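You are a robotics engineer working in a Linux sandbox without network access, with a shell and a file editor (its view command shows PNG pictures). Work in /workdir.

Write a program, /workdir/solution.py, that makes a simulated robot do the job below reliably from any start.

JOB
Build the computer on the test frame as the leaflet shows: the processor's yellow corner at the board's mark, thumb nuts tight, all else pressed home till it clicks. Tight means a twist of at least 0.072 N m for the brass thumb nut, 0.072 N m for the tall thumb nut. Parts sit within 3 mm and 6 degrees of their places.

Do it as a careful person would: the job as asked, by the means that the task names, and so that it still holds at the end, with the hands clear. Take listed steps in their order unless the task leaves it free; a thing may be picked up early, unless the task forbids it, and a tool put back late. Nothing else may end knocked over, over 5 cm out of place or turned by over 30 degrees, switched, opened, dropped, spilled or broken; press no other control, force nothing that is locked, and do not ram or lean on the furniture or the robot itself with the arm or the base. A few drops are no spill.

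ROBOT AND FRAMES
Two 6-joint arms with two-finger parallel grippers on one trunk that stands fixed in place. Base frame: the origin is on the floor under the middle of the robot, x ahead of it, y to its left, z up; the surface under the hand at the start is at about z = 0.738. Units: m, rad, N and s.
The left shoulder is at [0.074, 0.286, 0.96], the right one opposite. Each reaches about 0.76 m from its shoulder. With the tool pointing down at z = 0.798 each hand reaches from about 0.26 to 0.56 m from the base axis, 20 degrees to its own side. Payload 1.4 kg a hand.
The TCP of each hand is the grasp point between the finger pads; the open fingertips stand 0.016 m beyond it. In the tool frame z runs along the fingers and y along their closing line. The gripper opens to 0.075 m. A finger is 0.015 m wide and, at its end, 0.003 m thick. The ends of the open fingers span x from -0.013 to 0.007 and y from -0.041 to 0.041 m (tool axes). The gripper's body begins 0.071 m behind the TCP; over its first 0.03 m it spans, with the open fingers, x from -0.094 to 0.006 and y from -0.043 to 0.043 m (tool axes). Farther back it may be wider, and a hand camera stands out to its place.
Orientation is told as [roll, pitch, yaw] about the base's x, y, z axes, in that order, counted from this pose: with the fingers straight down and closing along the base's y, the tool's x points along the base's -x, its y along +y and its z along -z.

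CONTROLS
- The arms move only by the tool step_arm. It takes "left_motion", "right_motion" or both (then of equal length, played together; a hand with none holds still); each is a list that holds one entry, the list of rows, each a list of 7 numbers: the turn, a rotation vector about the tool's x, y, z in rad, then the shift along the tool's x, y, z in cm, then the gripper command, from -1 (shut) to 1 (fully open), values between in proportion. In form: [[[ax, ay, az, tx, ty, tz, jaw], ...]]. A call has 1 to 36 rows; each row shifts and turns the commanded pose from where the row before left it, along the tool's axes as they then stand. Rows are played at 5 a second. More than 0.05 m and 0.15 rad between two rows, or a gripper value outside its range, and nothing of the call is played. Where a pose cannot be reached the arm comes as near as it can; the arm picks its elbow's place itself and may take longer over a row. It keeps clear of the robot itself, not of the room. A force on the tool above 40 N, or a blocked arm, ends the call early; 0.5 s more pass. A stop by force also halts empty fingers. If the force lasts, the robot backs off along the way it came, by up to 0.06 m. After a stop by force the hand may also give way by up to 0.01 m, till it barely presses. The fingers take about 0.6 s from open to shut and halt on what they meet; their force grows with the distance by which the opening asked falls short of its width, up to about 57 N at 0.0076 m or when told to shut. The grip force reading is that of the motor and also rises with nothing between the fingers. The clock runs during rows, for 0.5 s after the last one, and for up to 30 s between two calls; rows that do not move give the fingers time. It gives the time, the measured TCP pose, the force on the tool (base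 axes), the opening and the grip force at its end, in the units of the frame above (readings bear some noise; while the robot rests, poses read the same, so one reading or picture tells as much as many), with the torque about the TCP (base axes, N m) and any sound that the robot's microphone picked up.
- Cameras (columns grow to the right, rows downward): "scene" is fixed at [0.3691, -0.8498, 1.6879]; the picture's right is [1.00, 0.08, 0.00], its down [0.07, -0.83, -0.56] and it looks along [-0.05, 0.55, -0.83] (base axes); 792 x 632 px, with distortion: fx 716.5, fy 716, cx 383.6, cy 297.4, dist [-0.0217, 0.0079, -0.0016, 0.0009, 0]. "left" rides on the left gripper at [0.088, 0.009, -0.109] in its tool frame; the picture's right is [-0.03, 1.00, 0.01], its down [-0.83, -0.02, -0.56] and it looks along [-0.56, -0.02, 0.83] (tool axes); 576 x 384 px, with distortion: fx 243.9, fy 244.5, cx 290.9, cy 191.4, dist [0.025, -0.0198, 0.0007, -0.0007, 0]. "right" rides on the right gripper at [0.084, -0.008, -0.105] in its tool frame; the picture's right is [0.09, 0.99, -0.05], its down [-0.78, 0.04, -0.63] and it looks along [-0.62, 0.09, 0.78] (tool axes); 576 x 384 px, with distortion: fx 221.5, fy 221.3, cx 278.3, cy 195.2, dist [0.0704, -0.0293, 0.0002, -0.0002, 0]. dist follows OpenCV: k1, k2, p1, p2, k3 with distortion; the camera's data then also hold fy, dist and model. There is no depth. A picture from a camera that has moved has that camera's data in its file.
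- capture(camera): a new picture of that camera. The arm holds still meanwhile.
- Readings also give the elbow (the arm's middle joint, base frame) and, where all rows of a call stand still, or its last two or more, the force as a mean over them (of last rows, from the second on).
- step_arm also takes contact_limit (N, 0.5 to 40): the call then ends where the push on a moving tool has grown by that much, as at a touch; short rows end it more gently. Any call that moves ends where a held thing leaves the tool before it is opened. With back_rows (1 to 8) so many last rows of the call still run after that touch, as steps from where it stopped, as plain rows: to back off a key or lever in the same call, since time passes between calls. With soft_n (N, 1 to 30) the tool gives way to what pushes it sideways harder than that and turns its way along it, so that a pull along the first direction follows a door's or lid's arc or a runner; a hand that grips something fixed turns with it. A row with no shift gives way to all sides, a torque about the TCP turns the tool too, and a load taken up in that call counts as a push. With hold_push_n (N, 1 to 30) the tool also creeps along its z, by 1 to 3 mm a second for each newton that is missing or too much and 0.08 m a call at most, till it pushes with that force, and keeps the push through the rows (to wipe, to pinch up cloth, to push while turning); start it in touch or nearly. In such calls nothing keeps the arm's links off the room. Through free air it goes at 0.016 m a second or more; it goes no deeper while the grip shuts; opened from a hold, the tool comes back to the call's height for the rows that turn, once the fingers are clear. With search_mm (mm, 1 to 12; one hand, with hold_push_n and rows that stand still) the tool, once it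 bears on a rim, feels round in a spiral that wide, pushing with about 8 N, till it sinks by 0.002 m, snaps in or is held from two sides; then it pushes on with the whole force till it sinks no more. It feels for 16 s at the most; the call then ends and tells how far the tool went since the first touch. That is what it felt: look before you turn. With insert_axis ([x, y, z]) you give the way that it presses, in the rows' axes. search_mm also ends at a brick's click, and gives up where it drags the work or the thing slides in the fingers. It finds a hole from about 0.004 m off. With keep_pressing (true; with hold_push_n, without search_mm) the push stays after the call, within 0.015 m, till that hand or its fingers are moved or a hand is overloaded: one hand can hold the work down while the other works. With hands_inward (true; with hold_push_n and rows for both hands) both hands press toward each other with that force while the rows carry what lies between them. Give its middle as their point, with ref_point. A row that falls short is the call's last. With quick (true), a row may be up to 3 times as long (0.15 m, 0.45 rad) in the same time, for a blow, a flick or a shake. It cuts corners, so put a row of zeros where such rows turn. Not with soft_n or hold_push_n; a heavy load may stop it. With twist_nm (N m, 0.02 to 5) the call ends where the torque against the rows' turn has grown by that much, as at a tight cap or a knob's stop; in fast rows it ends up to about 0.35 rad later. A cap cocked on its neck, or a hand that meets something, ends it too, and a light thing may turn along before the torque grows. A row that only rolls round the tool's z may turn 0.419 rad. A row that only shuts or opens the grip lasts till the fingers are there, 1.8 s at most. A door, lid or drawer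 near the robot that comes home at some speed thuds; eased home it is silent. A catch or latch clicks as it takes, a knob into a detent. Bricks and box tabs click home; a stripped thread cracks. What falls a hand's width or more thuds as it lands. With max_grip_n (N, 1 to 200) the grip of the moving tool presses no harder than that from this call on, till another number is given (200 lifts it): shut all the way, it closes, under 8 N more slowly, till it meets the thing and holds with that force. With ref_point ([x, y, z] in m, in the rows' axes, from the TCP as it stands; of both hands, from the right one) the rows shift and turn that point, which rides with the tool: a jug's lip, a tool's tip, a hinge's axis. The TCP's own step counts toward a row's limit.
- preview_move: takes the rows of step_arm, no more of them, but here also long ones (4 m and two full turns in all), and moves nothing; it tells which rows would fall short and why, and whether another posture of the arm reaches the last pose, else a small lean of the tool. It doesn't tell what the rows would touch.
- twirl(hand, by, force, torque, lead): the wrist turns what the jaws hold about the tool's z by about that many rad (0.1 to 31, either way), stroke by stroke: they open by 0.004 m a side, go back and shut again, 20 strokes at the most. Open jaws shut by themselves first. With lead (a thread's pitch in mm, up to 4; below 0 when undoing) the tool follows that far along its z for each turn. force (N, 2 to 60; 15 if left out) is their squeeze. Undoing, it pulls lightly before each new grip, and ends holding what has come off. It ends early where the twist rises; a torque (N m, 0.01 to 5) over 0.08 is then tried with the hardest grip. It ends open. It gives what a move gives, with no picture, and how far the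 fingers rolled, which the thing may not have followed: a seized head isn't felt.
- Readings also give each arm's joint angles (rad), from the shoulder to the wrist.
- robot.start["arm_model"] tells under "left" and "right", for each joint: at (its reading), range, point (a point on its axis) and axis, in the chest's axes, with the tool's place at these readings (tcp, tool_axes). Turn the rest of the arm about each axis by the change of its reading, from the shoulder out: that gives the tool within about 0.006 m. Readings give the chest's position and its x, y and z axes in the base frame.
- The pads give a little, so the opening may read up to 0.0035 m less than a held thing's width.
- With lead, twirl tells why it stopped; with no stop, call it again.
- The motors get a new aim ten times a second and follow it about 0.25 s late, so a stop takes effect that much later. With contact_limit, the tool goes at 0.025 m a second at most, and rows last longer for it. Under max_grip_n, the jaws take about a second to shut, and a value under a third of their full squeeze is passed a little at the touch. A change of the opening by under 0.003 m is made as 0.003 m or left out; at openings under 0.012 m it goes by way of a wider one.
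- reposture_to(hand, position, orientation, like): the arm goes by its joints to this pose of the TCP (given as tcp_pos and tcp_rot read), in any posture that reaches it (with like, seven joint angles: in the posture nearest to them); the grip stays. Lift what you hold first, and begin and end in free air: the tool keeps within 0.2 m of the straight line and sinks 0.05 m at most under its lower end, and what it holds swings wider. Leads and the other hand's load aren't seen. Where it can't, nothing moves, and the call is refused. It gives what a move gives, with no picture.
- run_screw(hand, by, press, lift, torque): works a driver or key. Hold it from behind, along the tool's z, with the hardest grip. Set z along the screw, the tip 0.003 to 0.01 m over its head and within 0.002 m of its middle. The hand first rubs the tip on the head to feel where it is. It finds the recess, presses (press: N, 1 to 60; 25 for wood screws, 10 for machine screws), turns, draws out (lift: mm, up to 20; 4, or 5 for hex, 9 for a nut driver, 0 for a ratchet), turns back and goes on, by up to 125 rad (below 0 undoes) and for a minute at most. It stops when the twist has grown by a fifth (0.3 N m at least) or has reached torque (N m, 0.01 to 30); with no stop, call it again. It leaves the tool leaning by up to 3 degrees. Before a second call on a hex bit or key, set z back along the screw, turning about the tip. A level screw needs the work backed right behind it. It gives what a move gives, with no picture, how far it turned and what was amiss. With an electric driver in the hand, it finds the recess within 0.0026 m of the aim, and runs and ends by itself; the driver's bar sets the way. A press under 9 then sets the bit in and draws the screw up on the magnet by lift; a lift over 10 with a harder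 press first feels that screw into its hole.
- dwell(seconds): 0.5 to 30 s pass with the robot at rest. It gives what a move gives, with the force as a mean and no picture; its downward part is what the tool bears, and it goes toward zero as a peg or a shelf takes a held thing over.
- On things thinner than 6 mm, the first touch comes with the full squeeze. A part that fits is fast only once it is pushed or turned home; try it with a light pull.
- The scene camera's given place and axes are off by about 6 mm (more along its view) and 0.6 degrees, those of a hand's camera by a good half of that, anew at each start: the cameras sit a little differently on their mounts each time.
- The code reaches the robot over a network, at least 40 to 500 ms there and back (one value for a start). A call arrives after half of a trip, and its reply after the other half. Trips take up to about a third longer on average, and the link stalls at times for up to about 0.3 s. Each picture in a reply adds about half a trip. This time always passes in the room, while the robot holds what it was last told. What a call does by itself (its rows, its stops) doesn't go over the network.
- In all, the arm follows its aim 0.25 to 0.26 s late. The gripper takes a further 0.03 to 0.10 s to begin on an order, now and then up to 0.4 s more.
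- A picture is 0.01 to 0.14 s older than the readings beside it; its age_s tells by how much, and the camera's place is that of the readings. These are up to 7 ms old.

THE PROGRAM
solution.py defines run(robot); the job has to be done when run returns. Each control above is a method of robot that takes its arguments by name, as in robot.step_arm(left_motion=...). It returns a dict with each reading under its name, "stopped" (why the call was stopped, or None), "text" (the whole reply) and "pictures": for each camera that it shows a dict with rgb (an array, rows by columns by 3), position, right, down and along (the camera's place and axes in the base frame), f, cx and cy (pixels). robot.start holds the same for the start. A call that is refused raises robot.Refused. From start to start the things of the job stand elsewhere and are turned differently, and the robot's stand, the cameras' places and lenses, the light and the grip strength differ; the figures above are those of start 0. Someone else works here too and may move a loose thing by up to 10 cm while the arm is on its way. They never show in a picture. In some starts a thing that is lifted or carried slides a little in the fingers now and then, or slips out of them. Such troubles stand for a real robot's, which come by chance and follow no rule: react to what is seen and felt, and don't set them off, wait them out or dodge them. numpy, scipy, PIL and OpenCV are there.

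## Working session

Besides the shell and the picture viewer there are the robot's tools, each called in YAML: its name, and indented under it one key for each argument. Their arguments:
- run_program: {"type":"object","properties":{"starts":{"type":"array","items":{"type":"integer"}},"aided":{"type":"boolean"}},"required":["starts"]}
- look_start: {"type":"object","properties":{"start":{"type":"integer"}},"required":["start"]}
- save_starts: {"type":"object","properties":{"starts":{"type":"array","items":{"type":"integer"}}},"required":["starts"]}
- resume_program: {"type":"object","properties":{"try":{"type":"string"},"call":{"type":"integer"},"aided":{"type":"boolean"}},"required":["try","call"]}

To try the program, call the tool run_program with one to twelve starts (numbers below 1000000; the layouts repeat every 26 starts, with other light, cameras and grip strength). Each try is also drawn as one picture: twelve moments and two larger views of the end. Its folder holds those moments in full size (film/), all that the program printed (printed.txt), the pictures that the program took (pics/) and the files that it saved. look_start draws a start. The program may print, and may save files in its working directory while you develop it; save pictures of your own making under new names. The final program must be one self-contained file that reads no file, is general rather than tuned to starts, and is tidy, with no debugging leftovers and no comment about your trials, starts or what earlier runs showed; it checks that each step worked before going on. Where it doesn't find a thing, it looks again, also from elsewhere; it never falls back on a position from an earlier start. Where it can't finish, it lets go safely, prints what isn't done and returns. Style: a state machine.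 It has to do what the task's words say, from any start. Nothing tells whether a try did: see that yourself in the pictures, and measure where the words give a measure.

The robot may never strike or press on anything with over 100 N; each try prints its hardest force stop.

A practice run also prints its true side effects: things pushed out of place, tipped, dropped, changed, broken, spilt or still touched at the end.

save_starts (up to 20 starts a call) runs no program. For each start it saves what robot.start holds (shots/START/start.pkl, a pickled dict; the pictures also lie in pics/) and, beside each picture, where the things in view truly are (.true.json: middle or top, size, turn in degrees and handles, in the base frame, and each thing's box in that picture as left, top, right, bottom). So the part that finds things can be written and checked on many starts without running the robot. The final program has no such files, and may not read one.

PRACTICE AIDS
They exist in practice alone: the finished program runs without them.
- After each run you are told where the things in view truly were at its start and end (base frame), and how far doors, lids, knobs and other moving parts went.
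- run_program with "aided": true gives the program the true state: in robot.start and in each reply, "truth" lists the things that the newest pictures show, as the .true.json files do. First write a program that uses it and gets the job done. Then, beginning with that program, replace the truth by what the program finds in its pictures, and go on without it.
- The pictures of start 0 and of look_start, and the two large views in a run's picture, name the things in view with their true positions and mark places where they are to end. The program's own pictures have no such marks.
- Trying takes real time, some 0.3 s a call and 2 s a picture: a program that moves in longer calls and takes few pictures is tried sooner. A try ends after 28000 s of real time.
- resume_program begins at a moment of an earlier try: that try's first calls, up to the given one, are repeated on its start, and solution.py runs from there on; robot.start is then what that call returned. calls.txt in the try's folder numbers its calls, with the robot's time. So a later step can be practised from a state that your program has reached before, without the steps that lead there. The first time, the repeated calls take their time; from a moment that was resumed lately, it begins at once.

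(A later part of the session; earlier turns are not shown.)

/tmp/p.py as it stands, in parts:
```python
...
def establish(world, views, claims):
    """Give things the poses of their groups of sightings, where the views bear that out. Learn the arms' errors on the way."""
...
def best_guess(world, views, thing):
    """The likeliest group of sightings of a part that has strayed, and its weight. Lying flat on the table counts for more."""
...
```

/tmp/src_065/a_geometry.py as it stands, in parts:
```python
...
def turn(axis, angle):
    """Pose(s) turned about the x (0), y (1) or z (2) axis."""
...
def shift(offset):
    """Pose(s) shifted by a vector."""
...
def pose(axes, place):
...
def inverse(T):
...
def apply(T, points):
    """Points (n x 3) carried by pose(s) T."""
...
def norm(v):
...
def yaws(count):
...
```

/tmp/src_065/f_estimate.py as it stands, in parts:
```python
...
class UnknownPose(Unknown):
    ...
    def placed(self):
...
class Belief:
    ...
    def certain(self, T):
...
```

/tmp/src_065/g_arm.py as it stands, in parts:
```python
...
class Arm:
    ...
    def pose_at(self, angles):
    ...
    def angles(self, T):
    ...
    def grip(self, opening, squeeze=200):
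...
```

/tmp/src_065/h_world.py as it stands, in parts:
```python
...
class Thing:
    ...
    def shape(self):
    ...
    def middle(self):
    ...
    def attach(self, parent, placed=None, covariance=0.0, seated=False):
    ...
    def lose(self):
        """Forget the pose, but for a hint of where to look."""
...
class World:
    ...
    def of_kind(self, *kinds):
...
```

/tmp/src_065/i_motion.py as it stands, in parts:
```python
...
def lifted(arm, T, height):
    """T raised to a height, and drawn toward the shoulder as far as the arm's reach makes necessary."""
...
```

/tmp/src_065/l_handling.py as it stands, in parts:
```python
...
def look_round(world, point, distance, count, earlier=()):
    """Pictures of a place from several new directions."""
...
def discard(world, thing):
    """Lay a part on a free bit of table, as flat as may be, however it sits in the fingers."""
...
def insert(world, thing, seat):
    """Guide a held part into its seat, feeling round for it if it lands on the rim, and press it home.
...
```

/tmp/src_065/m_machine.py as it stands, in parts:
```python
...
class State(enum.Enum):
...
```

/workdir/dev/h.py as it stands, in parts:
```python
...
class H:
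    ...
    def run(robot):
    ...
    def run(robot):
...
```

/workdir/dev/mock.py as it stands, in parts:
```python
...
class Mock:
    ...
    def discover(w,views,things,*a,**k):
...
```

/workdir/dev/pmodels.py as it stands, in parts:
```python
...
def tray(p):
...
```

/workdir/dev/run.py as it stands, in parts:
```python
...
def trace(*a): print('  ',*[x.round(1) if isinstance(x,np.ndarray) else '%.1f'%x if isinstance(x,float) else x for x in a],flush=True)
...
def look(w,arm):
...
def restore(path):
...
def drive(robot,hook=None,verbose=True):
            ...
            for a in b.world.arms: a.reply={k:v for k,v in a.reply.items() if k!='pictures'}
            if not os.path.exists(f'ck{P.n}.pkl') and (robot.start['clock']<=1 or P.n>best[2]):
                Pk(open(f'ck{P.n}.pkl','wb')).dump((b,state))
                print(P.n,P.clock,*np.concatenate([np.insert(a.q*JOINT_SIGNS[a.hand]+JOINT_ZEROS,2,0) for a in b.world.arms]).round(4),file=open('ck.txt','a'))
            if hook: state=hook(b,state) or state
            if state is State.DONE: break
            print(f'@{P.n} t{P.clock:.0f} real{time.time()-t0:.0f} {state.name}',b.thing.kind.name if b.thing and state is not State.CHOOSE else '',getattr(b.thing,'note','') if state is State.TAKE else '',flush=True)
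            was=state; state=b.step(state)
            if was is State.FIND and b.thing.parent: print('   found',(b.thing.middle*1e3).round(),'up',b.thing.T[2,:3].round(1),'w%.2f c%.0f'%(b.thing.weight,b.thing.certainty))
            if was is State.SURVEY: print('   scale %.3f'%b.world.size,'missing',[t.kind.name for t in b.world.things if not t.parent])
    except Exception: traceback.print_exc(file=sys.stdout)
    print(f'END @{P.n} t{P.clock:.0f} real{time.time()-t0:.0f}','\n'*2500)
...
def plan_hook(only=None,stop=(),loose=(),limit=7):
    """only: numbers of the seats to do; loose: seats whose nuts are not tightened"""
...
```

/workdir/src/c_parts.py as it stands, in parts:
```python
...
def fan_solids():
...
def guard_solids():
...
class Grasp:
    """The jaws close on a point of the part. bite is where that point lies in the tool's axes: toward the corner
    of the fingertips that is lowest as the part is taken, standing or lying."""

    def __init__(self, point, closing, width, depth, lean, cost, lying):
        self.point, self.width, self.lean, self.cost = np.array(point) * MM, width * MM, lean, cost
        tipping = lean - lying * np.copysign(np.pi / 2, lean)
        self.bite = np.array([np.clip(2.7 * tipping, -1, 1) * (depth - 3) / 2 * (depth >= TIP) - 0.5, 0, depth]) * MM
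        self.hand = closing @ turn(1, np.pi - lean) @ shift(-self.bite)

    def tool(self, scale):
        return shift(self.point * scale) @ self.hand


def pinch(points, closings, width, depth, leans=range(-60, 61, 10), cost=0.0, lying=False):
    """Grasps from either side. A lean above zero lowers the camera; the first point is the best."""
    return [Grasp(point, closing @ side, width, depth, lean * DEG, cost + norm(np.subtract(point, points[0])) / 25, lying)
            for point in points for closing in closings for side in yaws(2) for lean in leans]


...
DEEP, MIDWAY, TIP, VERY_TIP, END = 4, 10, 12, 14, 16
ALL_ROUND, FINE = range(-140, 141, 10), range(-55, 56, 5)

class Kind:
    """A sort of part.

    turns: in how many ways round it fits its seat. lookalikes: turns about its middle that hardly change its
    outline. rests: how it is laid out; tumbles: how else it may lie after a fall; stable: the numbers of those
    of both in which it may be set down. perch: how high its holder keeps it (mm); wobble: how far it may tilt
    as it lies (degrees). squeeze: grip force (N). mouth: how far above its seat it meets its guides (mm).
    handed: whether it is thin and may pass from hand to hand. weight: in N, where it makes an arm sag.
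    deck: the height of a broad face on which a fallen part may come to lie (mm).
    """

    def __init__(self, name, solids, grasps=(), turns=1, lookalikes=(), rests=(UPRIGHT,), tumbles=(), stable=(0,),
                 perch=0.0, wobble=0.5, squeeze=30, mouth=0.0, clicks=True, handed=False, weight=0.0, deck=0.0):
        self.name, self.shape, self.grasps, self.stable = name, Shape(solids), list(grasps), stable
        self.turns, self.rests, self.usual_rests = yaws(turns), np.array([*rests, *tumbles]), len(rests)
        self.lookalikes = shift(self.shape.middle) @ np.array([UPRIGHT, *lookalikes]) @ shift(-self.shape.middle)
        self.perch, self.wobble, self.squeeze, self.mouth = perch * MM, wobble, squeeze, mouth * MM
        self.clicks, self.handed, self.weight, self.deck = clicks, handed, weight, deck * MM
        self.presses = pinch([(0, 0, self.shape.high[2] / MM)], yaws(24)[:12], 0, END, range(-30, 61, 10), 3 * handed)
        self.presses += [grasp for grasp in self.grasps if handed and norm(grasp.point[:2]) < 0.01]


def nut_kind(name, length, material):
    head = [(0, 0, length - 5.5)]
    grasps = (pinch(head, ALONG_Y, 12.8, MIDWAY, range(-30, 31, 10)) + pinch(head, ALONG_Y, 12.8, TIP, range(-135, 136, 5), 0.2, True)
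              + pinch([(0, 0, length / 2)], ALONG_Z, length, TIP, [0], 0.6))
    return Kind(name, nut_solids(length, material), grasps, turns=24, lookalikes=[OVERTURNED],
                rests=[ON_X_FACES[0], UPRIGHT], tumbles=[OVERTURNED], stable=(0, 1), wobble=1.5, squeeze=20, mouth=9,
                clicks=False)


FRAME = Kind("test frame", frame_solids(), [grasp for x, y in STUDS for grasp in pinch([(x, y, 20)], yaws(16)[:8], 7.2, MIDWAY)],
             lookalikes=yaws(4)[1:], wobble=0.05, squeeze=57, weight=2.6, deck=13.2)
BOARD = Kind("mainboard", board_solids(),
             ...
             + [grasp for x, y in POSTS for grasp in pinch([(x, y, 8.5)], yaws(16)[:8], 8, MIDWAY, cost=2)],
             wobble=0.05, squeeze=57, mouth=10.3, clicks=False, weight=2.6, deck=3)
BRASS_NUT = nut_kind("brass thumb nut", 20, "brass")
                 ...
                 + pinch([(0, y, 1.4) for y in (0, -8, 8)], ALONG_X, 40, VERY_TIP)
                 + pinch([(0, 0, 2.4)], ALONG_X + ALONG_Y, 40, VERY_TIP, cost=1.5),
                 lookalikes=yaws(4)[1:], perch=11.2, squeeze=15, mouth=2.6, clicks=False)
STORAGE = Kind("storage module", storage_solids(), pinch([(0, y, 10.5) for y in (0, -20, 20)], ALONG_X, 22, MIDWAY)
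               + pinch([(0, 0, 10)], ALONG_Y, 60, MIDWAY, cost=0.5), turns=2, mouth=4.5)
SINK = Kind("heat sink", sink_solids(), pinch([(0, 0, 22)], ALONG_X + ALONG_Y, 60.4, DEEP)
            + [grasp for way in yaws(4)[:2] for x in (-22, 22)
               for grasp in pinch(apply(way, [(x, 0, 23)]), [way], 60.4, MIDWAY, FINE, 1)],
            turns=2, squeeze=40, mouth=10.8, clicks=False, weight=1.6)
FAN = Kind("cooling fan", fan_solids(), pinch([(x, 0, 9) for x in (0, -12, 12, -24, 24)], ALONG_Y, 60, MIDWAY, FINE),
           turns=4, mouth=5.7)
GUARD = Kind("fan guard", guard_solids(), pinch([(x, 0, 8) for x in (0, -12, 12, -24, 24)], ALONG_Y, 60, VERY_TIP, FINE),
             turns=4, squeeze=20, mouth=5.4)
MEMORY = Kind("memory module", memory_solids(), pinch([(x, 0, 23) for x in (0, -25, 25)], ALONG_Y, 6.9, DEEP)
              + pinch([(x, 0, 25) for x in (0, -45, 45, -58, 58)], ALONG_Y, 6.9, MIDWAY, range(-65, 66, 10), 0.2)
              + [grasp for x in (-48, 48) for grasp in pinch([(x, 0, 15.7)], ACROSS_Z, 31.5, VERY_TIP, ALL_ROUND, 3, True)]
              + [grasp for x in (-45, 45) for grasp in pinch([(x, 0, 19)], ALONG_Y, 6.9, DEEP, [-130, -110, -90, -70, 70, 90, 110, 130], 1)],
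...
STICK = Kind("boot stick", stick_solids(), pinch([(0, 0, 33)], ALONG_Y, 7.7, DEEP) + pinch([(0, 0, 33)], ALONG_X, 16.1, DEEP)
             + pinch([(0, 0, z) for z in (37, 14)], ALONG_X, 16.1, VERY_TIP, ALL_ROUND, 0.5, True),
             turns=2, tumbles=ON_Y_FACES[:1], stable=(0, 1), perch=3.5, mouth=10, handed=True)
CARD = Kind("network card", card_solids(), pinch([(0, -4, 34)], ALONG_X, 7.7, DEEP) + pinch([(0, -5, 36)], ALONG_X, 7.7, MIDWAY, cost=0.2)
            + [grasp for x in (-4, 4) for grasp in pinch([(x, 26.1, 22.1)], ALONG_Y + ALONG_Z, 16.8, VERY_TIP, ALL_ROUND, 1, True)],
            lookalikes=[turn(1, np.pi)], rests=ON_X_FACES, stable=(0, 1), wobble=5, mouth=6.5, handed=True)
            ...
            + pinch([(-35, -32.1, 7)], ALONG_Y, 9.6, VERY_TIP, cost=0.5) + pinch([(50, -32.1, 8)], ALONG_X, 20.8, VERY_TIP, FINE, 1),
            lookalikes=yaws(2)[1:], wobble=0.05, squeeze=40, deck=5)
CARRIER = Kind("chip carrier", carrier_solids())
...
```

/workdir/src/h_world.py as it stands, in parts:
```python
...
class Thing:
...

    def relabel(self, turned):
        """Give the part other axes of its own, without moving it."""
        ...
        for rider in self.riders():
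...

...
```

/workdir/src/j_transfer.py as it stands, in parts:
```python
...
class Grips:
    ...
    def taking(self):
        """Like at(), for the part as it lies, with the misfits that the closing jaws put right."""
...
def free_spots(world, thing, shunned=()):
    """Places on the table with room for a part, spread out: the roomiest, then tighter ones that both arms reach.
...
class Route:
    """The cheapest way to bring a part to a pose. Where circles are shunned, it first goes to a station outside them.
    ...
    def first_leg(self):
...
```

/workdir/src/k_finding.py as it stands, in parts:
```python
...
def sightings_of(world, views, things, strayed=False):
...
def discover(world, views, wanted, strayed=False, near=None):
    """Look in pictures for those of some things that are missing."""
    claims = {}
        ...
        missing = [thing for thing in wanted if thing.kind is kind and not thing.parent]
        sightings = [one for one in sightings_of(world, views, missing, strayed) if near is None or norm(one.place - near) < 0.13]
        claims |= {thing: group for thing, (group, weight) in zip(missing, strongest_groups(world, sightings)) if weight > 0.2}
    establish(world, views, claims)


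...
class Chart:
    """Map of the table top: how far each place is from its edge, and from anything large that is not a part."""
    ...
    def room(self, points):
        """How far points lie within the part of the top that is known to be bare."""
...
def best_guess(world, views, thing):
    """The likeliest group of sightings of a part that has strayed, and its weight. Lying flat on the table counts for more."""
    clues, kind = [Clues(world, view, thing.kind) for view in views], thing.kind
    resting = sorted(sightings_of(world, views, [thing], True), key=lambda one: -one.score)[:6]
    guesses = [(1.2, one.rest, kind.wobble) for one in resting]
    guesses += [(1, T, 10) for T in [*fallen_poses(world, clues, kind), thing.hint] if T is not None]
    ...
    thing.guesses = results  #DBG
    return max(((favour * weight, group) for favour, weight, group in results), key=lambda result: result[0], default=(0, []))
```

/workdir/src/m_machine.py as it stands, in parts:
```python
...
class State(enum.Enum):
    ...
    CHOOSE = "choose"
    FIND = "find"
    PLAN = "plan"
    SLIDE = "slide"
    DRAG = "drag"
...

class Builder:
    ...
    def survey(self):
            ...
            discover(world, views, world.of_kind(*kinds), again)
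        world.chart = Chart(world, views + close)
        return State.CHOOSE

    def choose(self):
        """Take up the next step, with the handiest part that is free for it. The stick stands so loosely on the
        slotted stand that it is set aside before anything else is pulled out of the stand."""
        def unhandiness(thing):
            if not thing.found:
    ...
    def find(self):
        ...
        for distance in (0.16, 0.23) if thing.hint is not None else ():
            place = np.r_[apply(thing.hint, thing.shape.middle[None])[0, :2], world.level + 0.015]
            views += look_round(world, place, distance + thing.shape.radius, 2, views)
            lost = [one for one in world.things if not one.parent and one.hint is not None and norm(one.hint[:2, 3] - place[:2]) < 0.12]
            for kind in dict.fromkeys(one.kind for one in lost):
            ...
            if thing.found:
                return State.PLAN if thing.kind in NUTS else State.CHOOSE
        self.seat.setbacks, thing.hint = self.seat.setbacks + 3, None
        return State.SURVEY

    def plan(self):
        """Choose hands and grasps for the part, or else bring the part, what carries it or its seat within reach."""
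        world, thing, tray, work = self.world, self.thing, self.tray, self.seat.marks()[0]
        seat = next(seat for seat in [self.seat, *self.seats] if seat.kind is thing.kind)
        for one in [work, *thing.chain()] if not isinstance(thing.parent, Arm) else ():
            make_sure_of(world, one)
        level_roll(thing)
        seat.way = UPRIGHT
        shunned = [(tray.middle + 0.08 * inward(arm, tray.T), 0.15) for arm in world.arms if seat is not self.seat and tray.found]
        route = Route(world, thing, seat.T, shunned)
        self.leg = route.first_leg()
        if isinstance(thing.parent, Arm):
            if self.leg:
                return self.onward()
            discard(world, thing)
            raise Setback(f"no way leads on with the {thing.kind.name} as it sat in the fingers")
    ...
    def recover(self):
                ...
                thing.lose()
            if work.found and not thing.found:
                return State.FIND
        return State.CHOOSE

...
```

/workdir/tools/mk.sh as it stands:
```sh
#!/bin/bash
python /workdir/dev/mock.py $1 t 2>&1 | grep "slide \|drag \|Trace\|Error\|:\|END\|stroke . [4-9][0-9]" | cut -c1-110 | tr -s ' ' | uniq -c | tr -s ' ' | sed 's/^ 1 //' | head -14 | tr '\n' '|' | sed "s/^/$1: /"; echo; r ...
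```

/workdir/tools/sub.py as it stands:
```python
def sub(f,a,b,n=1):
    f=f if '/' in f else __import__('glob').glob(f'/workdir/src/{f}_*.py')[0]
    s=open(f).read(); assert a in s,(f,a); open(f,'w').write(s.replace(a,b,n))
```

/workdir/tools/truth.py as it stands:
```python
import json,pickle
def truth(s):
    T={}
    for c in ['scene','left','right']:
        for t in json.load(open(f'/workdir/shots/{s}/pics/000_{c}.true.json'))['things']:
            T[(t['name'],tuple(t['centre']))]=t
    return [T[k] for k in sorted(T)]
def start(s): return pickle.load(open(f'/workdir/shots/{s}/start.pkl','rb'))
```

```bash
cd /workdir; cat > /tmp/e.py <<'E'
import sys; sys.path.insert(0,'tools')
from sub import sub
sub('m','''    FIND = "find"
''','''    FIND = "find"
    SEARCH = "search"
''')
sub('m','''        world.chart = Chart(world, views + close)
        return State.CHOOSE
''','''        world.chart = Chart(world, views + close)
        if not self.thing or self.thing.found and self.thing.kind in (FRAME, BOARD, TRAY):
            return State.CHOOSE
        self.thing.lose()
        best_guess(world, views, self.thing)
        return State.SEARCH
''')
sub('m','''            place = np.r_[apply(thing.hint, thing.shape.middle[None])[0, :2], world.level + 0.015]
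            views += look_round(world, place, distance + thing.shape.radius, 2, views)
''','''            place = thing.last_place()
            views += look_round(world, place, distance + thing.shape.radius, 2, views)
''')
sub('m','''                return State.PLAN if thing.kind in NUTS else State.CHOOSE
        self.seat.setbacks, thing.hint = self.seat.setbacks + 3, None
        return State.SURVEY
''','''                return State.PLAN if thing.kind in NUTS else State.CHOOSE
        return State.SEARCH

    def search(self):
        """Look for a part that may have fallen in any way: round where it was last seen, then round where it seems to be."""
        world, thing, views = self.world, self.thing, []
        for distance, count, enough in ((0.2, 4, 0.5), (0.14, 3, 0.1)):
            if thing.hint is None:
                break
            views += look_round(world, thing.last_place(), distance + thing.shape.radius, count)
            weight, group = best_guess(world, views, thing)
            trace('guess', *['%.2f' % (f * w) for f, w, _ in sorted(thing.guesses, key=lambda g: -g[0] * g[1])[:6]], thing.last_place()[:2] * 1e3 if group else '')  #DBG
            if weight > enough:
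                establish(world, [one.view for one in group], {thing: group})
            if thing.found:
                return State.PLAN if thing.kind in NUTS else State.CHOOSE
        self.seat.setbacks, thing.hint = self.seat.setbacks + 2.5, None
        return State.SURVEY
''')
sub('m','''            if work.found and not thing.found:
                return State.FIND
''','''            if work.found and not thing.found:
                return State.SEARCH if self.tray.found else State.FIND
''')
sub('h','''    def relabel(self, turned):''','''    def last_place(self):
        """The place on the table under the hint."""
        return np.r_[apply(self.hint, self.shape.middle[None])[0, :2], self.world.level + 0.015]

    def relabel(self, turned):''')
sub('k','''    """The likeliest group of sightings of a part that has strayed, and its weight. Lying flat on the table counts for more."""''',
'''    """The weight of the likeliest group of sightings of a part that has strayed, and that group, which becomes its hint.
    Lying flat on the table counts for more."""''')
sub('k','''    return max(((favour * weight, group) for favour, weight, group in results), key=lambda result: result[0], default=(0, []))''',
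'''    weight, group = max(((favour * weight, group) for favour, weight, group in results if group), key=lambda one: one[0], default=(0, []))
    thing.hint = group[0].rest if group else None
    return weight, group''')
# parts
sub('c','''    deck: the height of a broad face on which a fallen part may come to lie (mm).
''','')
sub('c','handed=False, weight=0.0, deck=0.0):','handed=False, weight=0.0):')
sub('c','self.clicks, self.handed, self.weight, self.deck = clicks, handed, weight, deck * MM','self.clicks, self.handed, self.weight = clicks, handed, weight')
sub('c',', deck=13.2','');sub('c',', deck=3','');sub('c',', deck=5','')
sub('c','''of the fingertips that is lowest as the part is taken, standing or lying."""''','''of the fingertips that is lowest as the part is taken. lying: by how many quarter turns it is tipped over then."""''')
sub('c','cost=0.0, lying=False):','cost=0.0, lying=0):')
sub('c','range(-135, 136, 5), 0.2, True)','range(-135, 136, 5), 0.2, 1)')
sub('c','ALL_ROUND, 3, True)','ALL_ROUND, 3, 1)')
sub('c','ALL_ROUND, 1, True)','ALL_ROUND, 1, 1)')
sub('c','ALL_ROUND, FINE = range(-140, 141, 10), range(-55, 56, 5)','ALL_ROUND, FINE, FROM_BELOW = range(-140, 141, 10), range(-55, 56, 5), (-165, -150, -135, -120, 120, 135, 150, 165, 180)')
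sub('c','''VERY_TIP, cost=1.5),
                 lookalikes=yaws(4)[1:], perch''','''VERY_TIP, cost=1.5)
                 + pinch([(0, 0, 0.2)], ALONG_X + ALONG_Y, 40, TIP, FROM_BELOW, 1, 2),
                 lookalikes=yaws(4)[1:], tumbles=[OVERTURNED], perch''')
sub('c','''MIDWAY, cost=0.5), turns=2, mouth=4.5)''','''MIDWAY, cost=0.5) + pinch([(0, 0, 7)], ALONG_Y, 60, TIP, ALL_ROUND, 2, 1)
               + pinch([(0, y, 7) for y in (0, -20, 20)], ALONG_X, 22, MIDWAY, FROM_BELOW, 1, 2), turns=2, tumbles=[OVERTURNED], mouth=4.5)''')
sub('c','''[way], 60.4, MIDWAY, FINE, 1)],
''','''[way], 60.4, MIDWAY, FINE, 1)]
            + pinch([(0, 0, 18)], ALONG_X + ALONG_Y, 60.4, MIDWAY, [-100, -80, 80, 100, *FROM_BELOW], 2),
''')
sub('c','''FAN = Kind("cooling fan", fan_solids(), pinch([(x, 0, 9) for x in (0, -12, 12, -24, 24)], ALONG_Y, 60, MIDWAY, FINE),
           turns=4, mouth=5.7)''','''FAN = Kind("cooling fan", fan_solids(), pinch([(x, 0, 9) for x in (0, -12, 12, -24, 24)], ALONG_Y, 60, MIDWAY, FINE)
           + pinch([(0, 0, 6)], ALONG_X + ALONG_Y, 60, MIDWAY, [-100, -80, 80, 100, *FROM_BELOW], 1),
           turns=4, tumbles=[OVERTURNED], mouth=5.7)''')
sub('c','''GUARD = Kind("fan guard", guard_solids(), pinch([(x, 0, 8) for x in (0, -12, 12, -24, 24)], ALONG_Y, 60, VERY_TIP, FINE),
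             turns=4, squeeze''','''GUARD = Kind("fan guard", guard_solids(), pinch([(x, 0, 7) for x in (0, -12, 12, -24, 24)], ALONG_Y, 60, TIP, FINE)
             + pinch([(0, 0, 6.2)], ALONG_X + ALONG_Y, 60, TIP, FROM_BELOW, 1, 2),
             turns=4, tumbles=[OVERTURNED], squeeze''')
sub('c','''ALL_ROUND, 0.5, True),
             turns=2, tumbles=ON_Y_FACES[:1],''','''ALL_ROUND, 0.5, 1)
             + pinch([(0, 0, z) for z in (35, 17)], ALONG_Y, 7.7, MIDWAY, ALL_ROUND, 1.5, 1),
             turns=2, tumbles=[ON_Y_FACES[0], ON_X_FACES[0]],''')
sub('dev/run.py','if was is State.FIND and','if was in (State.FIND,State.SEARCH) and')
E
python /tmp/e.py; sed -n 1,200p dev/mock.py | head -90; grep -n "def likely_poses" -A42 src/d_vision.py
```

```text
"""kinematic stand-in for the robot: catches Python errors before a real try"""
import sys; sys.path[:0]=['/workdir/dev','/workdir/tools','/workdir']
import run as R
from run import *
from truth import truth,start
from plan import fake_chart
class Mock:
    class Refused(Exception): pass
    def __init__(s,n):
        s.start=dict(start(n)); s.start['truth']=truth(n); s.r=dict(s.start); s.r['text']=''; s.r['stopped']=None
        s.T={h:pose(Rotation.from_euler('xyz',s.r[h+'_tcp_rot']).as_matrix(),s.r[h+'_tcp_pos'])@DOWN for h in SHOULDER}; s.w=None
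    def reply(s,h):
        q,room=joints_for(h,s.T[h])
        if s.w: a=s.w.arms[h=='right']; q=q-a.effort/STIFFNESS; q=np.clip(a.q,q-a.band(q),q+a.band(q))
        s.r[h+'_joint angles']=np.insert(q*JOINT_SIGNS[h]+JOINT_ZEROS,2,0); T=tool_pose(h,q)@DOWN; s.r[h+'_tcp_pos']=T[:3,3]; s.r[h+'_tcp_rot']=Rotation.from_matrix(T[:3,:3]).as_euler('xyz'); return dict(s.r)
    def step_arm(s,**k):
        h='left' if 'left_motion' in k else 'right'
        for r in k[h+'_motion'][0]:
            assert norm(np.array(r[:3]))<(.45 if k.get('quick') else .15) and norm(np.array(r[3:6]))<5; s.T[h]=s.T[h]@from_twist(np.r_[r[:3],np.array(r[3:6])/100]); s.r['clock']+=.2
        s.r['clock']+=.8; s.r[h+'_opening']=(r[6]+1)/2*.075 or .012; return s.reply(h)
    def reposture_to(s,hand,position,orientation,like): s.T[hand]=pose(Rotation.from_euler('xyz',orientation).as_matrix(),position)@DOWN; return s.reply(hand)
    def capture(s,camera): return dict(pictures=s.start['pictures'],truth=[],text='')
if __name__=='__main__':
    import shutil; D='/tmp/mock'+sys.argv[1][:3]; shutil.rmtree(D,True); os.makedirs(D); os.chdir(D); m=Mock(6 if ':' in sys.argv[1] else int(sys.argv[1]))
    if ':' in sys.argv[1]: m.ck_='/workdir/runs/%s/ck%s.pkl'%tuple(sys.argv[1].split(':'))
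    def discover(w,views,things,*a,**k):
        for t in things:
            if not t.parent and t.hint is not None: t.attach(w.table,w.belief.certain(t.hint)); t.weight=1
        if m.w: return
        m.w=w; seed(w,m.start['truth'])
        for t in w.of_kind(CARD):
            if t.parent: t.pose.T=inverse(w.table.T)@shift(t.middle)@turn(2,np.pi/2)@shift(-t.middle)@t.T
        for t in w.things:
            t.evidence[1:]=-999
            if not t.parent and t.kind is STICK: t.attach(w.table,w.belief.certain(shift((.36,.5,w.level))))
    class C(Chart):
        def __init__(s,w,views): fake_chart(w); s.__dict__=w.chart.__dict__; s.__class__=w.chart.__class__
    core.discover=discover; core.Chart.__init__=lambda s,w,v:(fake_chart(w),s.__dict__.update(w.chart.__dict__))[1]; World.see_fingers=lambda *a:None
    core.inspect=core.logged=core.sits=core.clicked=lambda *a:True; World.track=lambda *a,**k:True; core.holding=lambda *a:True
    core.search=lambda *a,**k:type('F',(),dict(quality=1))
    if len(sys.argv)<3: core.trace=lambda *a:None
    import solution; solution.run(m)
294:def likely_poses(view, camera, kind, size, rests, level, open_pixels, ground):
295-    """Poses in which a part may be resting at a level, the likeliest first, for a camera at a pose.
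296-
297-    The part has to show at open pixels, with some pixels of ground about it."""
298-    shape = kind.shape.scaled(size)
299-    shares = memberships(view, view.features, telling_materials(shape)) * open_pixels[..., None]
300-    wood = (np.float32(ground) - np.float32(0.25)) * open_pixels
301-    height = camera[2, 3] - level - np.ptp(shape.corners @ kind.rests[rests[0]][2, :3]) / 2
302-    found, cover = [], shares.sum(-1)
303-    for elevation in ELEVATIONS if height > 0.03 else ():
304-        radii = max(height / np.sin(elevation) / shape.radius, 1.5)
305-        cell = view.focal[0] * 2 * SPAN / CELLS / radii
306-        if cell < 0.5:
307-            continue
308-        soft = cv2.GaussianBlur(shares, (0, 0), 0.4 * cell).reshape(shares.shape)
309-        step, wide = max(int(cell), 2), int(CELLS * cell / 3) + 1
310-        wider = int(CELLS * cell * (0.8 + 0.025 / shape.radius))
311-        promising = (cv2.blur(cover, (wide, wide)) > 0.2) & (cv2.blur(wood, (wider, wider)) >= 0)
312-        rays = unit(view.rays(np.argwhere(promising[::step, ::step])[:, ::-1] * step)) @ camera[:3, :3].T
313-        slopes = np.arcsin(-rays[:, 2])
314-        rays = rays[(ELEVATIONS[abs(slopes[:, None] - ELEVATIONS).argmin(1)] == elevation) & (slopes > 21 * DEG)]
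315-        for batch in np.array_split(rays, len(rays) // 1500 + 1) if len(rays) else ():
316-            right = unit(np.cross(batch, UP))
317-            axes = (np.stack([right, np.cross(batch, right), batch], 1) @ camera[:3, :3]).astype(np.float32)
318-            pixels = view.project(np.c_[square_grid(CELLS), np.full(CELLS ** 2, radii)].astype(np.float32) @ axes)
319-            patches = cv2.remap(soft, pixels.astype(np.float32), None, cv2.INTER_NEAREST).reshape(len(batch), -1)
320-            for rest in rests:
321-                ways, weights = stencils(kind, rest, elevation, 1 / max(round(1 / radii, 1), 0.1))
322-                scores = patches @ weights.T
323-                for k in np.argsort(-scores.max(1))[:60]:
324-                    way = turn(2, np.arctan2(batch[k, 1], batch[k, 0])) @ ways[scores[k].argmax()]
325-                    drop = camera[2, 3] - level + ((shape.corners - shape.middle) @ way[2, :3]).min()
326-                    middle = camera[:3, 3] - batch[k] * drop / batch[k, 2]
327-                    found.append((scores[k].max(), middle, way, rest))
328-    chosen = {rest: [] for rest in rests}
329-    for score, middle, way, rest in sorted(found, key=lambda entry: -entry[0]):
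330-        if score > 0.2 and all(norm((middle - other) @ way[:3, :3] / (shape.high - shape.low + 0.02)) > 0.4 for other in chosen[rest]):
331-            chosen[rest].append(middle)
332-            yield shift(middle) @ way @ shift(-shape.middle)
333-
334-
335-def pixels_around(view, shape, T):
336-    """A square of pixels that covers a shape and its surroundings."""
```

```bash
cd /workdir; cat > /tmp/e.py <<'E'
import sys; sys.path.insert(0,'tools')
from sub import sub
sub('k','''    """Look in pictures for those of some things that are missing."""''','''    """Look in pictures for those of some things that are missing. If they have strayed, they may be off their holders."""''')
sub('k','''        sightings = [one for one in sightings_of(world, views, missing, strayed) if near is None or norm(one.place - near) < 0.13]
''','''        sightings = sightings_of(world, views, missing, strayed and kind.perch > 0)
        sightings = [one for one in sightings if near is None or norm(one.place - near) < 0.13]
''')
sub('k','[(1.2, one.rest, kind.wobble) for one in resting]','[(1.2 + 0.05 * one.rest[2, 2], one.rest, kind.wobble) for one in resting]')
sub('dev/mock.py',"    core.search=lambda","    core.best_guess=lambda w,v,t:(setattr(t,'guesses',[]),discover(w,v,[t]),(1,[]))[2]; core.establish=lambda *a:None\n    core.search=lambda")
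E
python /tmp/e.py; cat dev/plan.py | head -40; cat > dev/flip.py <<'E'
"""routes for parts in odd poses"""
import sys; sys.path[:0]=['/workdir/dev','/workdir/tools']
import run as R
from run import *
b,s=restore(sys.argv[1]); w=b.world
for a in w.arms: a.balked=[]
seats={s.kind:s for s in b.seats}
for kind in (PROCESSOR,STORAGE,SINK,FAN,GUARD,STICK):
    t=w.of_kind(kind)[0]; seat=seats[kind]
    if not seat.base.seated and seat.base.kind is not BOARD: seat.base.attach(seats[seat.base.kind].base,seats[seat.base.kind].placed(),seated=True)
    for name,rest in (('over',OVERTURNED),('x',ON_X_FACES[0]),('y',ON_Y_FACES[0])):
        if kind in (PROCESSOR,GUARD) and name!='over' or kind is STICK and name=='over': continue
        for k,spot in enumerate(free_spots(w,t)[:6:2]):
            h=w.level-((t.shape.corners-t.shape.middle)@rest[2,:3]).min()
            t.attach(w.table,w.belief.certain(shift((*spot[:2],h))@turn(2,k*1.1)@rest@shift(-t.shape.middle)))
            t0=time.time(); r=Route(w,t,seat.T); leg=r.first_leg()
            print(kind.name,name,spot[:2],'take %.1f'%r.taking.min(),t.note if leg else None,'%.1fs'%(time.time()-t0))
E
grep "^@" runs/065_start405/printed.txt | head -12
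```

```text
import sys; sys.path[:0]=['/workdir/dev']
from reach import *
SEATS=[(BOARD,(0,0,0))]+[(BRASS_NUT,(*s,1.6)) for s in STUDS]+[(PROCESSOR,(-5,12,4.5)),(STORAGE,(68.5,16,2)),(SINK,(-5,12,8.9))]+[(TALL_NUT,(*s,15.4)) for s in POSTS]+[(FAN,(-5,12,39.2)),(GUARD,(-5,12,48.2)),(MEMORY,(0,-36,2)),(MEMORY,(0,-60,2)),(STICK,(0,-78,2)),(CARD,(-73,2,2))]
def fake_chart(w):
    c=Chart.__new__(Chart); P=np.vstack([apply(t.T,t.shape.corners) for t in w.known()]); top=cv2.fillConvexPoly(np.zeros(c.SHAPE,np.uint8),cv2.convexHull(np.int32(np.transpose(c.cells(P))[:,::-1])),1)
    c.to_edge=(cv2.distanceTransform(cv2.dilate(top,np.ones((7,7))),cv2.DIST_L2,5)-.5)*.01; c.to_strange=np.ones(c.SHAPE); w.chart=c
if __name__=='__main__':
  for n in map(int,sys.argv[1:]):
    w=world(n); fake_chart(w); F=w.of_kind(FRAME)[0]; done=[]; o=[]; t0=time.time()
    for kind,p in SEATS:
        goal=F.T@w.sized(np.add(p,(0,0,25.2))).T; c=[t for t in w.of_kind(kind) if t.parent and t not in done]
        if not c or kind is MEMORY: continue
        t=min(c,key=lambda t:norm(t.middle-(goal[:3,3] if kind is not MEMORY else 0))); leg=Route(w,t,goal).first_leg(); o.append(kind.name[:3]+' '+(t.note if leg else 'NONE' +('(take)' if not np.isfinite(Grips(w,t).taking()[0].min()) else '')))
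        if leg and float(t.note.split()[0])<5: o.pop()
        t.attach(w.table,w.belief.certain(goal)); done.append(t)
    print(n,'%.0fs'%(time.time()-t0),'studs',[int(100*min(norm((F.T@w.sized((*s,0)).T)[:2,3]-SHOULDER[h][:2]) for h in SHOULDER)) for s in STUDS],'; '.join(o),flush=True)
@2 t0 real1 SURVEY  
@72 t176 real519 CHOOSE  
@72 t176 real519 PLAN mainboard 
@72 t176 real544 TAKE mainboard 4.7 L30[0,74,21]_L20[0,74,21]=
@88 t226 real570 SET_DOWN mainboard 
@99 t243 real586 PLAN mainboard 
@99 t243 real587 TAKE mainboard 0.8 L20[0,74,21]=
@113 t264 real601 INSERT mainboard 
@130 t294 real632 CHECK mainboard 
@131 t294 real633 CHOOSE  
@131 t294 real633 PLAN processor 
@131 t294 real633 TAKE processor 0.7 R20[0,0,1]=
```

```bash
cd /workdir; python dev/flip.py runs/065_start405/ck131.pkl 2>&1 | tail -50
```

```text
processor over [0.52 0.18] take 1.8 20.9 L180[0,0,0]=R40[0,0,1]= 2.8s
processor over [0.52 0.26] take 1.9 21.0 L-135[0,0,0]=R20[0,0,1]= 1.3s
processor over [0.52 0.36] take 2.1 20.9 L-150[0,0,0]=R20[0,0,1]= 0.5s
storage module over [0.52 0.18] take 1.0 13.3 L180[0,0,7]=R30[0,0,10]= 4.2s
storage module over [0.58 0.24] take 2.2 14.0 L-150[0,0,7]=R10[0,0,10]= 1.8s
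storage module over [0.6  0.44] take 2.2 14.0 L-150[0,0,7]=R10[0,0,10]= 2.0s
storage module x [0.52 0.18] take 0.8 12.8 L-80[0,0,7]=R10[0,0,10]= 1.5s
storage module x [0.58 0.24] take 1.1 15.8 L-70[0,0,7]=R10[0,0,10]= 3.2s
storage module x [0.6  0.44] take 4.1 14.8 L-120[0,0,7]=R10[0,0,10]= 0.4s
storage module y [0.52 0.18] take 0.3 2.3 L50[0,0,10]= 0.3s
storage module y [0.58 0.24] take 0.3 5.3 L-40[0,-20,10]= 1.2s
storage module y [0.6  0.44] take 0.3 3.5 L-30[0,-20,10]= 0.3s
heat sink over [0.54 0.2 ] take 2.1 13.3 L-150[0,0,18]=R20[0,0,22]= 2.7s
heat sink over [0.64 0.28] take 5.4 16.4 L-135[0,0,18]=R20[0,0,22]=~7 0.5s
heat sink over [0.54 0.52] take 3.9 15.2 L-150[0,0,18]=R20[0,0,22]= 0.8s
heat sink x [0.54 0.2 ] take 0.3 4.2 L-30[0,0,22]_L20[0,0,22]= 0.5s
heat sink x [0.64 0.28] take 2.5 3.3 L40[0,0,22]= 0.2s
heat sink x [0.54 0.52] take 4.3 15.1 L-120[0,0,18]=R20[0,0,22]= 0.5s
heat sink y [0.54 0.2 ] take 0.4 1.6 L-40[0,0,22]= 0.2s
heat sink y [0.64 0.28] take 0.5 1.5 L-40[0,0,22]= 0.2s
heat sink y [0.54 0.52] take 0.3 1.5 L-40[0,0,22]= 0.2s
cooling fan over [0.54 0.2 ] take 1.2 12.5 L180[0,0,6]=R35[0,0,9]= 7.9s
cooling fan over [ 0.38 -0.2 ] take 1.0 12.3 R180[0,0,6]=L40[0,0,9]= 9.9s
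cooling fan over [ 0.64 -0.42] take 3.1 13.7 R-135[0,0,6]=L20[0,0,9]= 0.6s
cooling fan x [0.54 0.2 ] take 0.4 1.5 L-40[0,0,9]= 0.3s
cooling fan x [ 0.38 -0.2 ] take 0.4 1.8 R-40[0,0,9]= 0.4s
cooling fan x [ 0.64 -0.42] take 1.8 12.6 R135[0,0,6]=L20[0,0,9]= 1.4s
cooling fan y [0.54 0.2 ] take 0.5 1.7 L-40[0,0,9]= 0.3s
cooling fan y [ 0.38 -0.2 ] take 0.4 1.5 L-40[0,0,9]= 0.4s
cooling fan y [ 0.64 -0.42] take 1.0 2.0 R-40[0,0,9]= 0.3s
fan guard over [0.54 0.2 ] take 2.1 13.2 L-135[0,0,6]=R20[0,0,7]= 7.0s
fan guard over [ 0.38 -0.2 ] take 1.8 13.2 L-135[0,0,6]=R20[0,0,7]= 9.6s
fan guard over [ 0.42 -0.46] take 1.8 13.2 R180[0,0,6]=L35[0,0,7]= 8.9s
boot stick x [ 0.36 -0.16] take 1.5 7.3 R-110[0,0,17]=L20[0,0,33]= 3.6s
boot stick x [0.52 0.18] take 1.5 10.1 L-110[0,0,17]=R40[0,0,33]= 2.2s
boot stick x [0.6  0.22] take 3.1 12.7 L-120[0,0,17]=R30[0,0,33]=~14 1.4s
boot stick y [ 0.36 -0.16] take 0.6 5.9 R-100[0,0,14]=L20[0,0,33]= 4.4s
boot stick y [0.52 0.18] take 0.8 5.4 L-50[0,0,37]= 1.7s
boot stick y [0.6  0.22] take 0.9 5.4 L-50[0,0,37]= 1.7s
```

```bash
cd /workdir; cat >> dev/run.py <<'E'
def drop_hook(only,drops,seed,limit=7,loose=(1,2,3,4,8,9)):
    """drops the parts of these seats once, somewhere on their way"""
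    base=plan_hook(only,loose=loose,limit=99); rng=np.random.default_rng(seed); done=set()
    def hook(b,state):
        k=b.seats.index(b.seat); w=b.world
        if b.seat.setbacks>=limit and state is not State.RECOVER and not b.seat.done:
            print('GIVE UP',b.seat.kind.name); b.seat.done=True; b.seat.setbacks=0; b.seat.part=b.thing
            for s in b.seats:
                if s.base.kind is b.seat.kind or s.base.kind is FAN and b.seat.kind is SINK: s.done=True
            try:
                if isinstance(b.thing.parent,Arm): discard(w,b.thing)
            except Setback: pass
            return State.CHOOSE
        if state is State.INSERT and k in drops and k not in done and hasattr(P.r,'dwell'):
            done.add(k); t=b.thing; a=t.parent; f=rng.uniform(.2,1.1); h=rng.uniform(.09,.16)
            goal=b.seat.T@b.leg.way@inverse(t.pose.T); T=a.pose_at(a.angles(a.T)*(1-min(f,1))+a.angles(goal)*min(f,1))
            T=lifted(a,T,w.level+h); T2=T@turn(1,rng.uniform(-.5,.5))@turn(0,rng.uniform(-.4,.4)); T=T2 if a.room(T2)>.05 else T
            try:
                go(w,a,T); op=a.opening; print('DROP',t.kind.name,(t.middle*1e3).round(),flush=True); a.grip(min(op+.012,.075)); a.grip(0); w.look(a)
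            except Setback as e: print('drop:',e)
            b.seat.setbacks+=1; t.failures[a.hand,b.leg.grasp]+=1
            return State.RECOVER
        return base(b,state)
    return hook
E
cat > solution.py <<'E'
import sys; sys.path[:0]=['/workdir/dev']
from run import *
def run(robot): drive(robot,drop_hook([0,1,5,6,7,10,11,12,14,15],[1,5,6,10,11,12,14,15],int(robot.start['left_tcp_pos'][0]*1e5)))
E
tools/mk.sh 6; tools/mk.sh 7; cat tools/sb.py
```

```text
6: END @309 t541 real30 |
7: drag [-70.6 -25.4] 38.0 4.5 56.0 40.8|slide L 20.0 21.5 [-19.9 29.4 17. ] 15.4 2.2 1.6|END @353 t585 real33 |
import sys,glob,re
for s in sys.argv[1:]:
    d=sorted(glob.glob(f'/workdir/runs/*_start{s}'))[-1]; at=''; o=[]; pecks=0; last=''
    for l in open(d+'/printed.txt'):
        l=l.rstrip()
        if l.startswith('@'):
            if pecks>4: o.append(f'[{at} {pecks} pecks]')
            pecks=0; w=l.split(); at=w[0]+' '+' '.join(w[4:5])[:5]
            if w[3] in('SLIDE','DRAG','PRESS','SURVEY') and w[0]!='@2': o.append(f'{at} {w[3]}')
        elif 'peck' in l: pecks+=1
        elif re.match(r'[a-z_]+: |Not fit|All parts|Traceback|\w+Error',l): o.append(at+' '+re.sub(r'the \w+ arm was stopped: stopped in row \d+ |; the commanded.*|the ','',l)[:110])
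    print(s,' | '.join(o))
```

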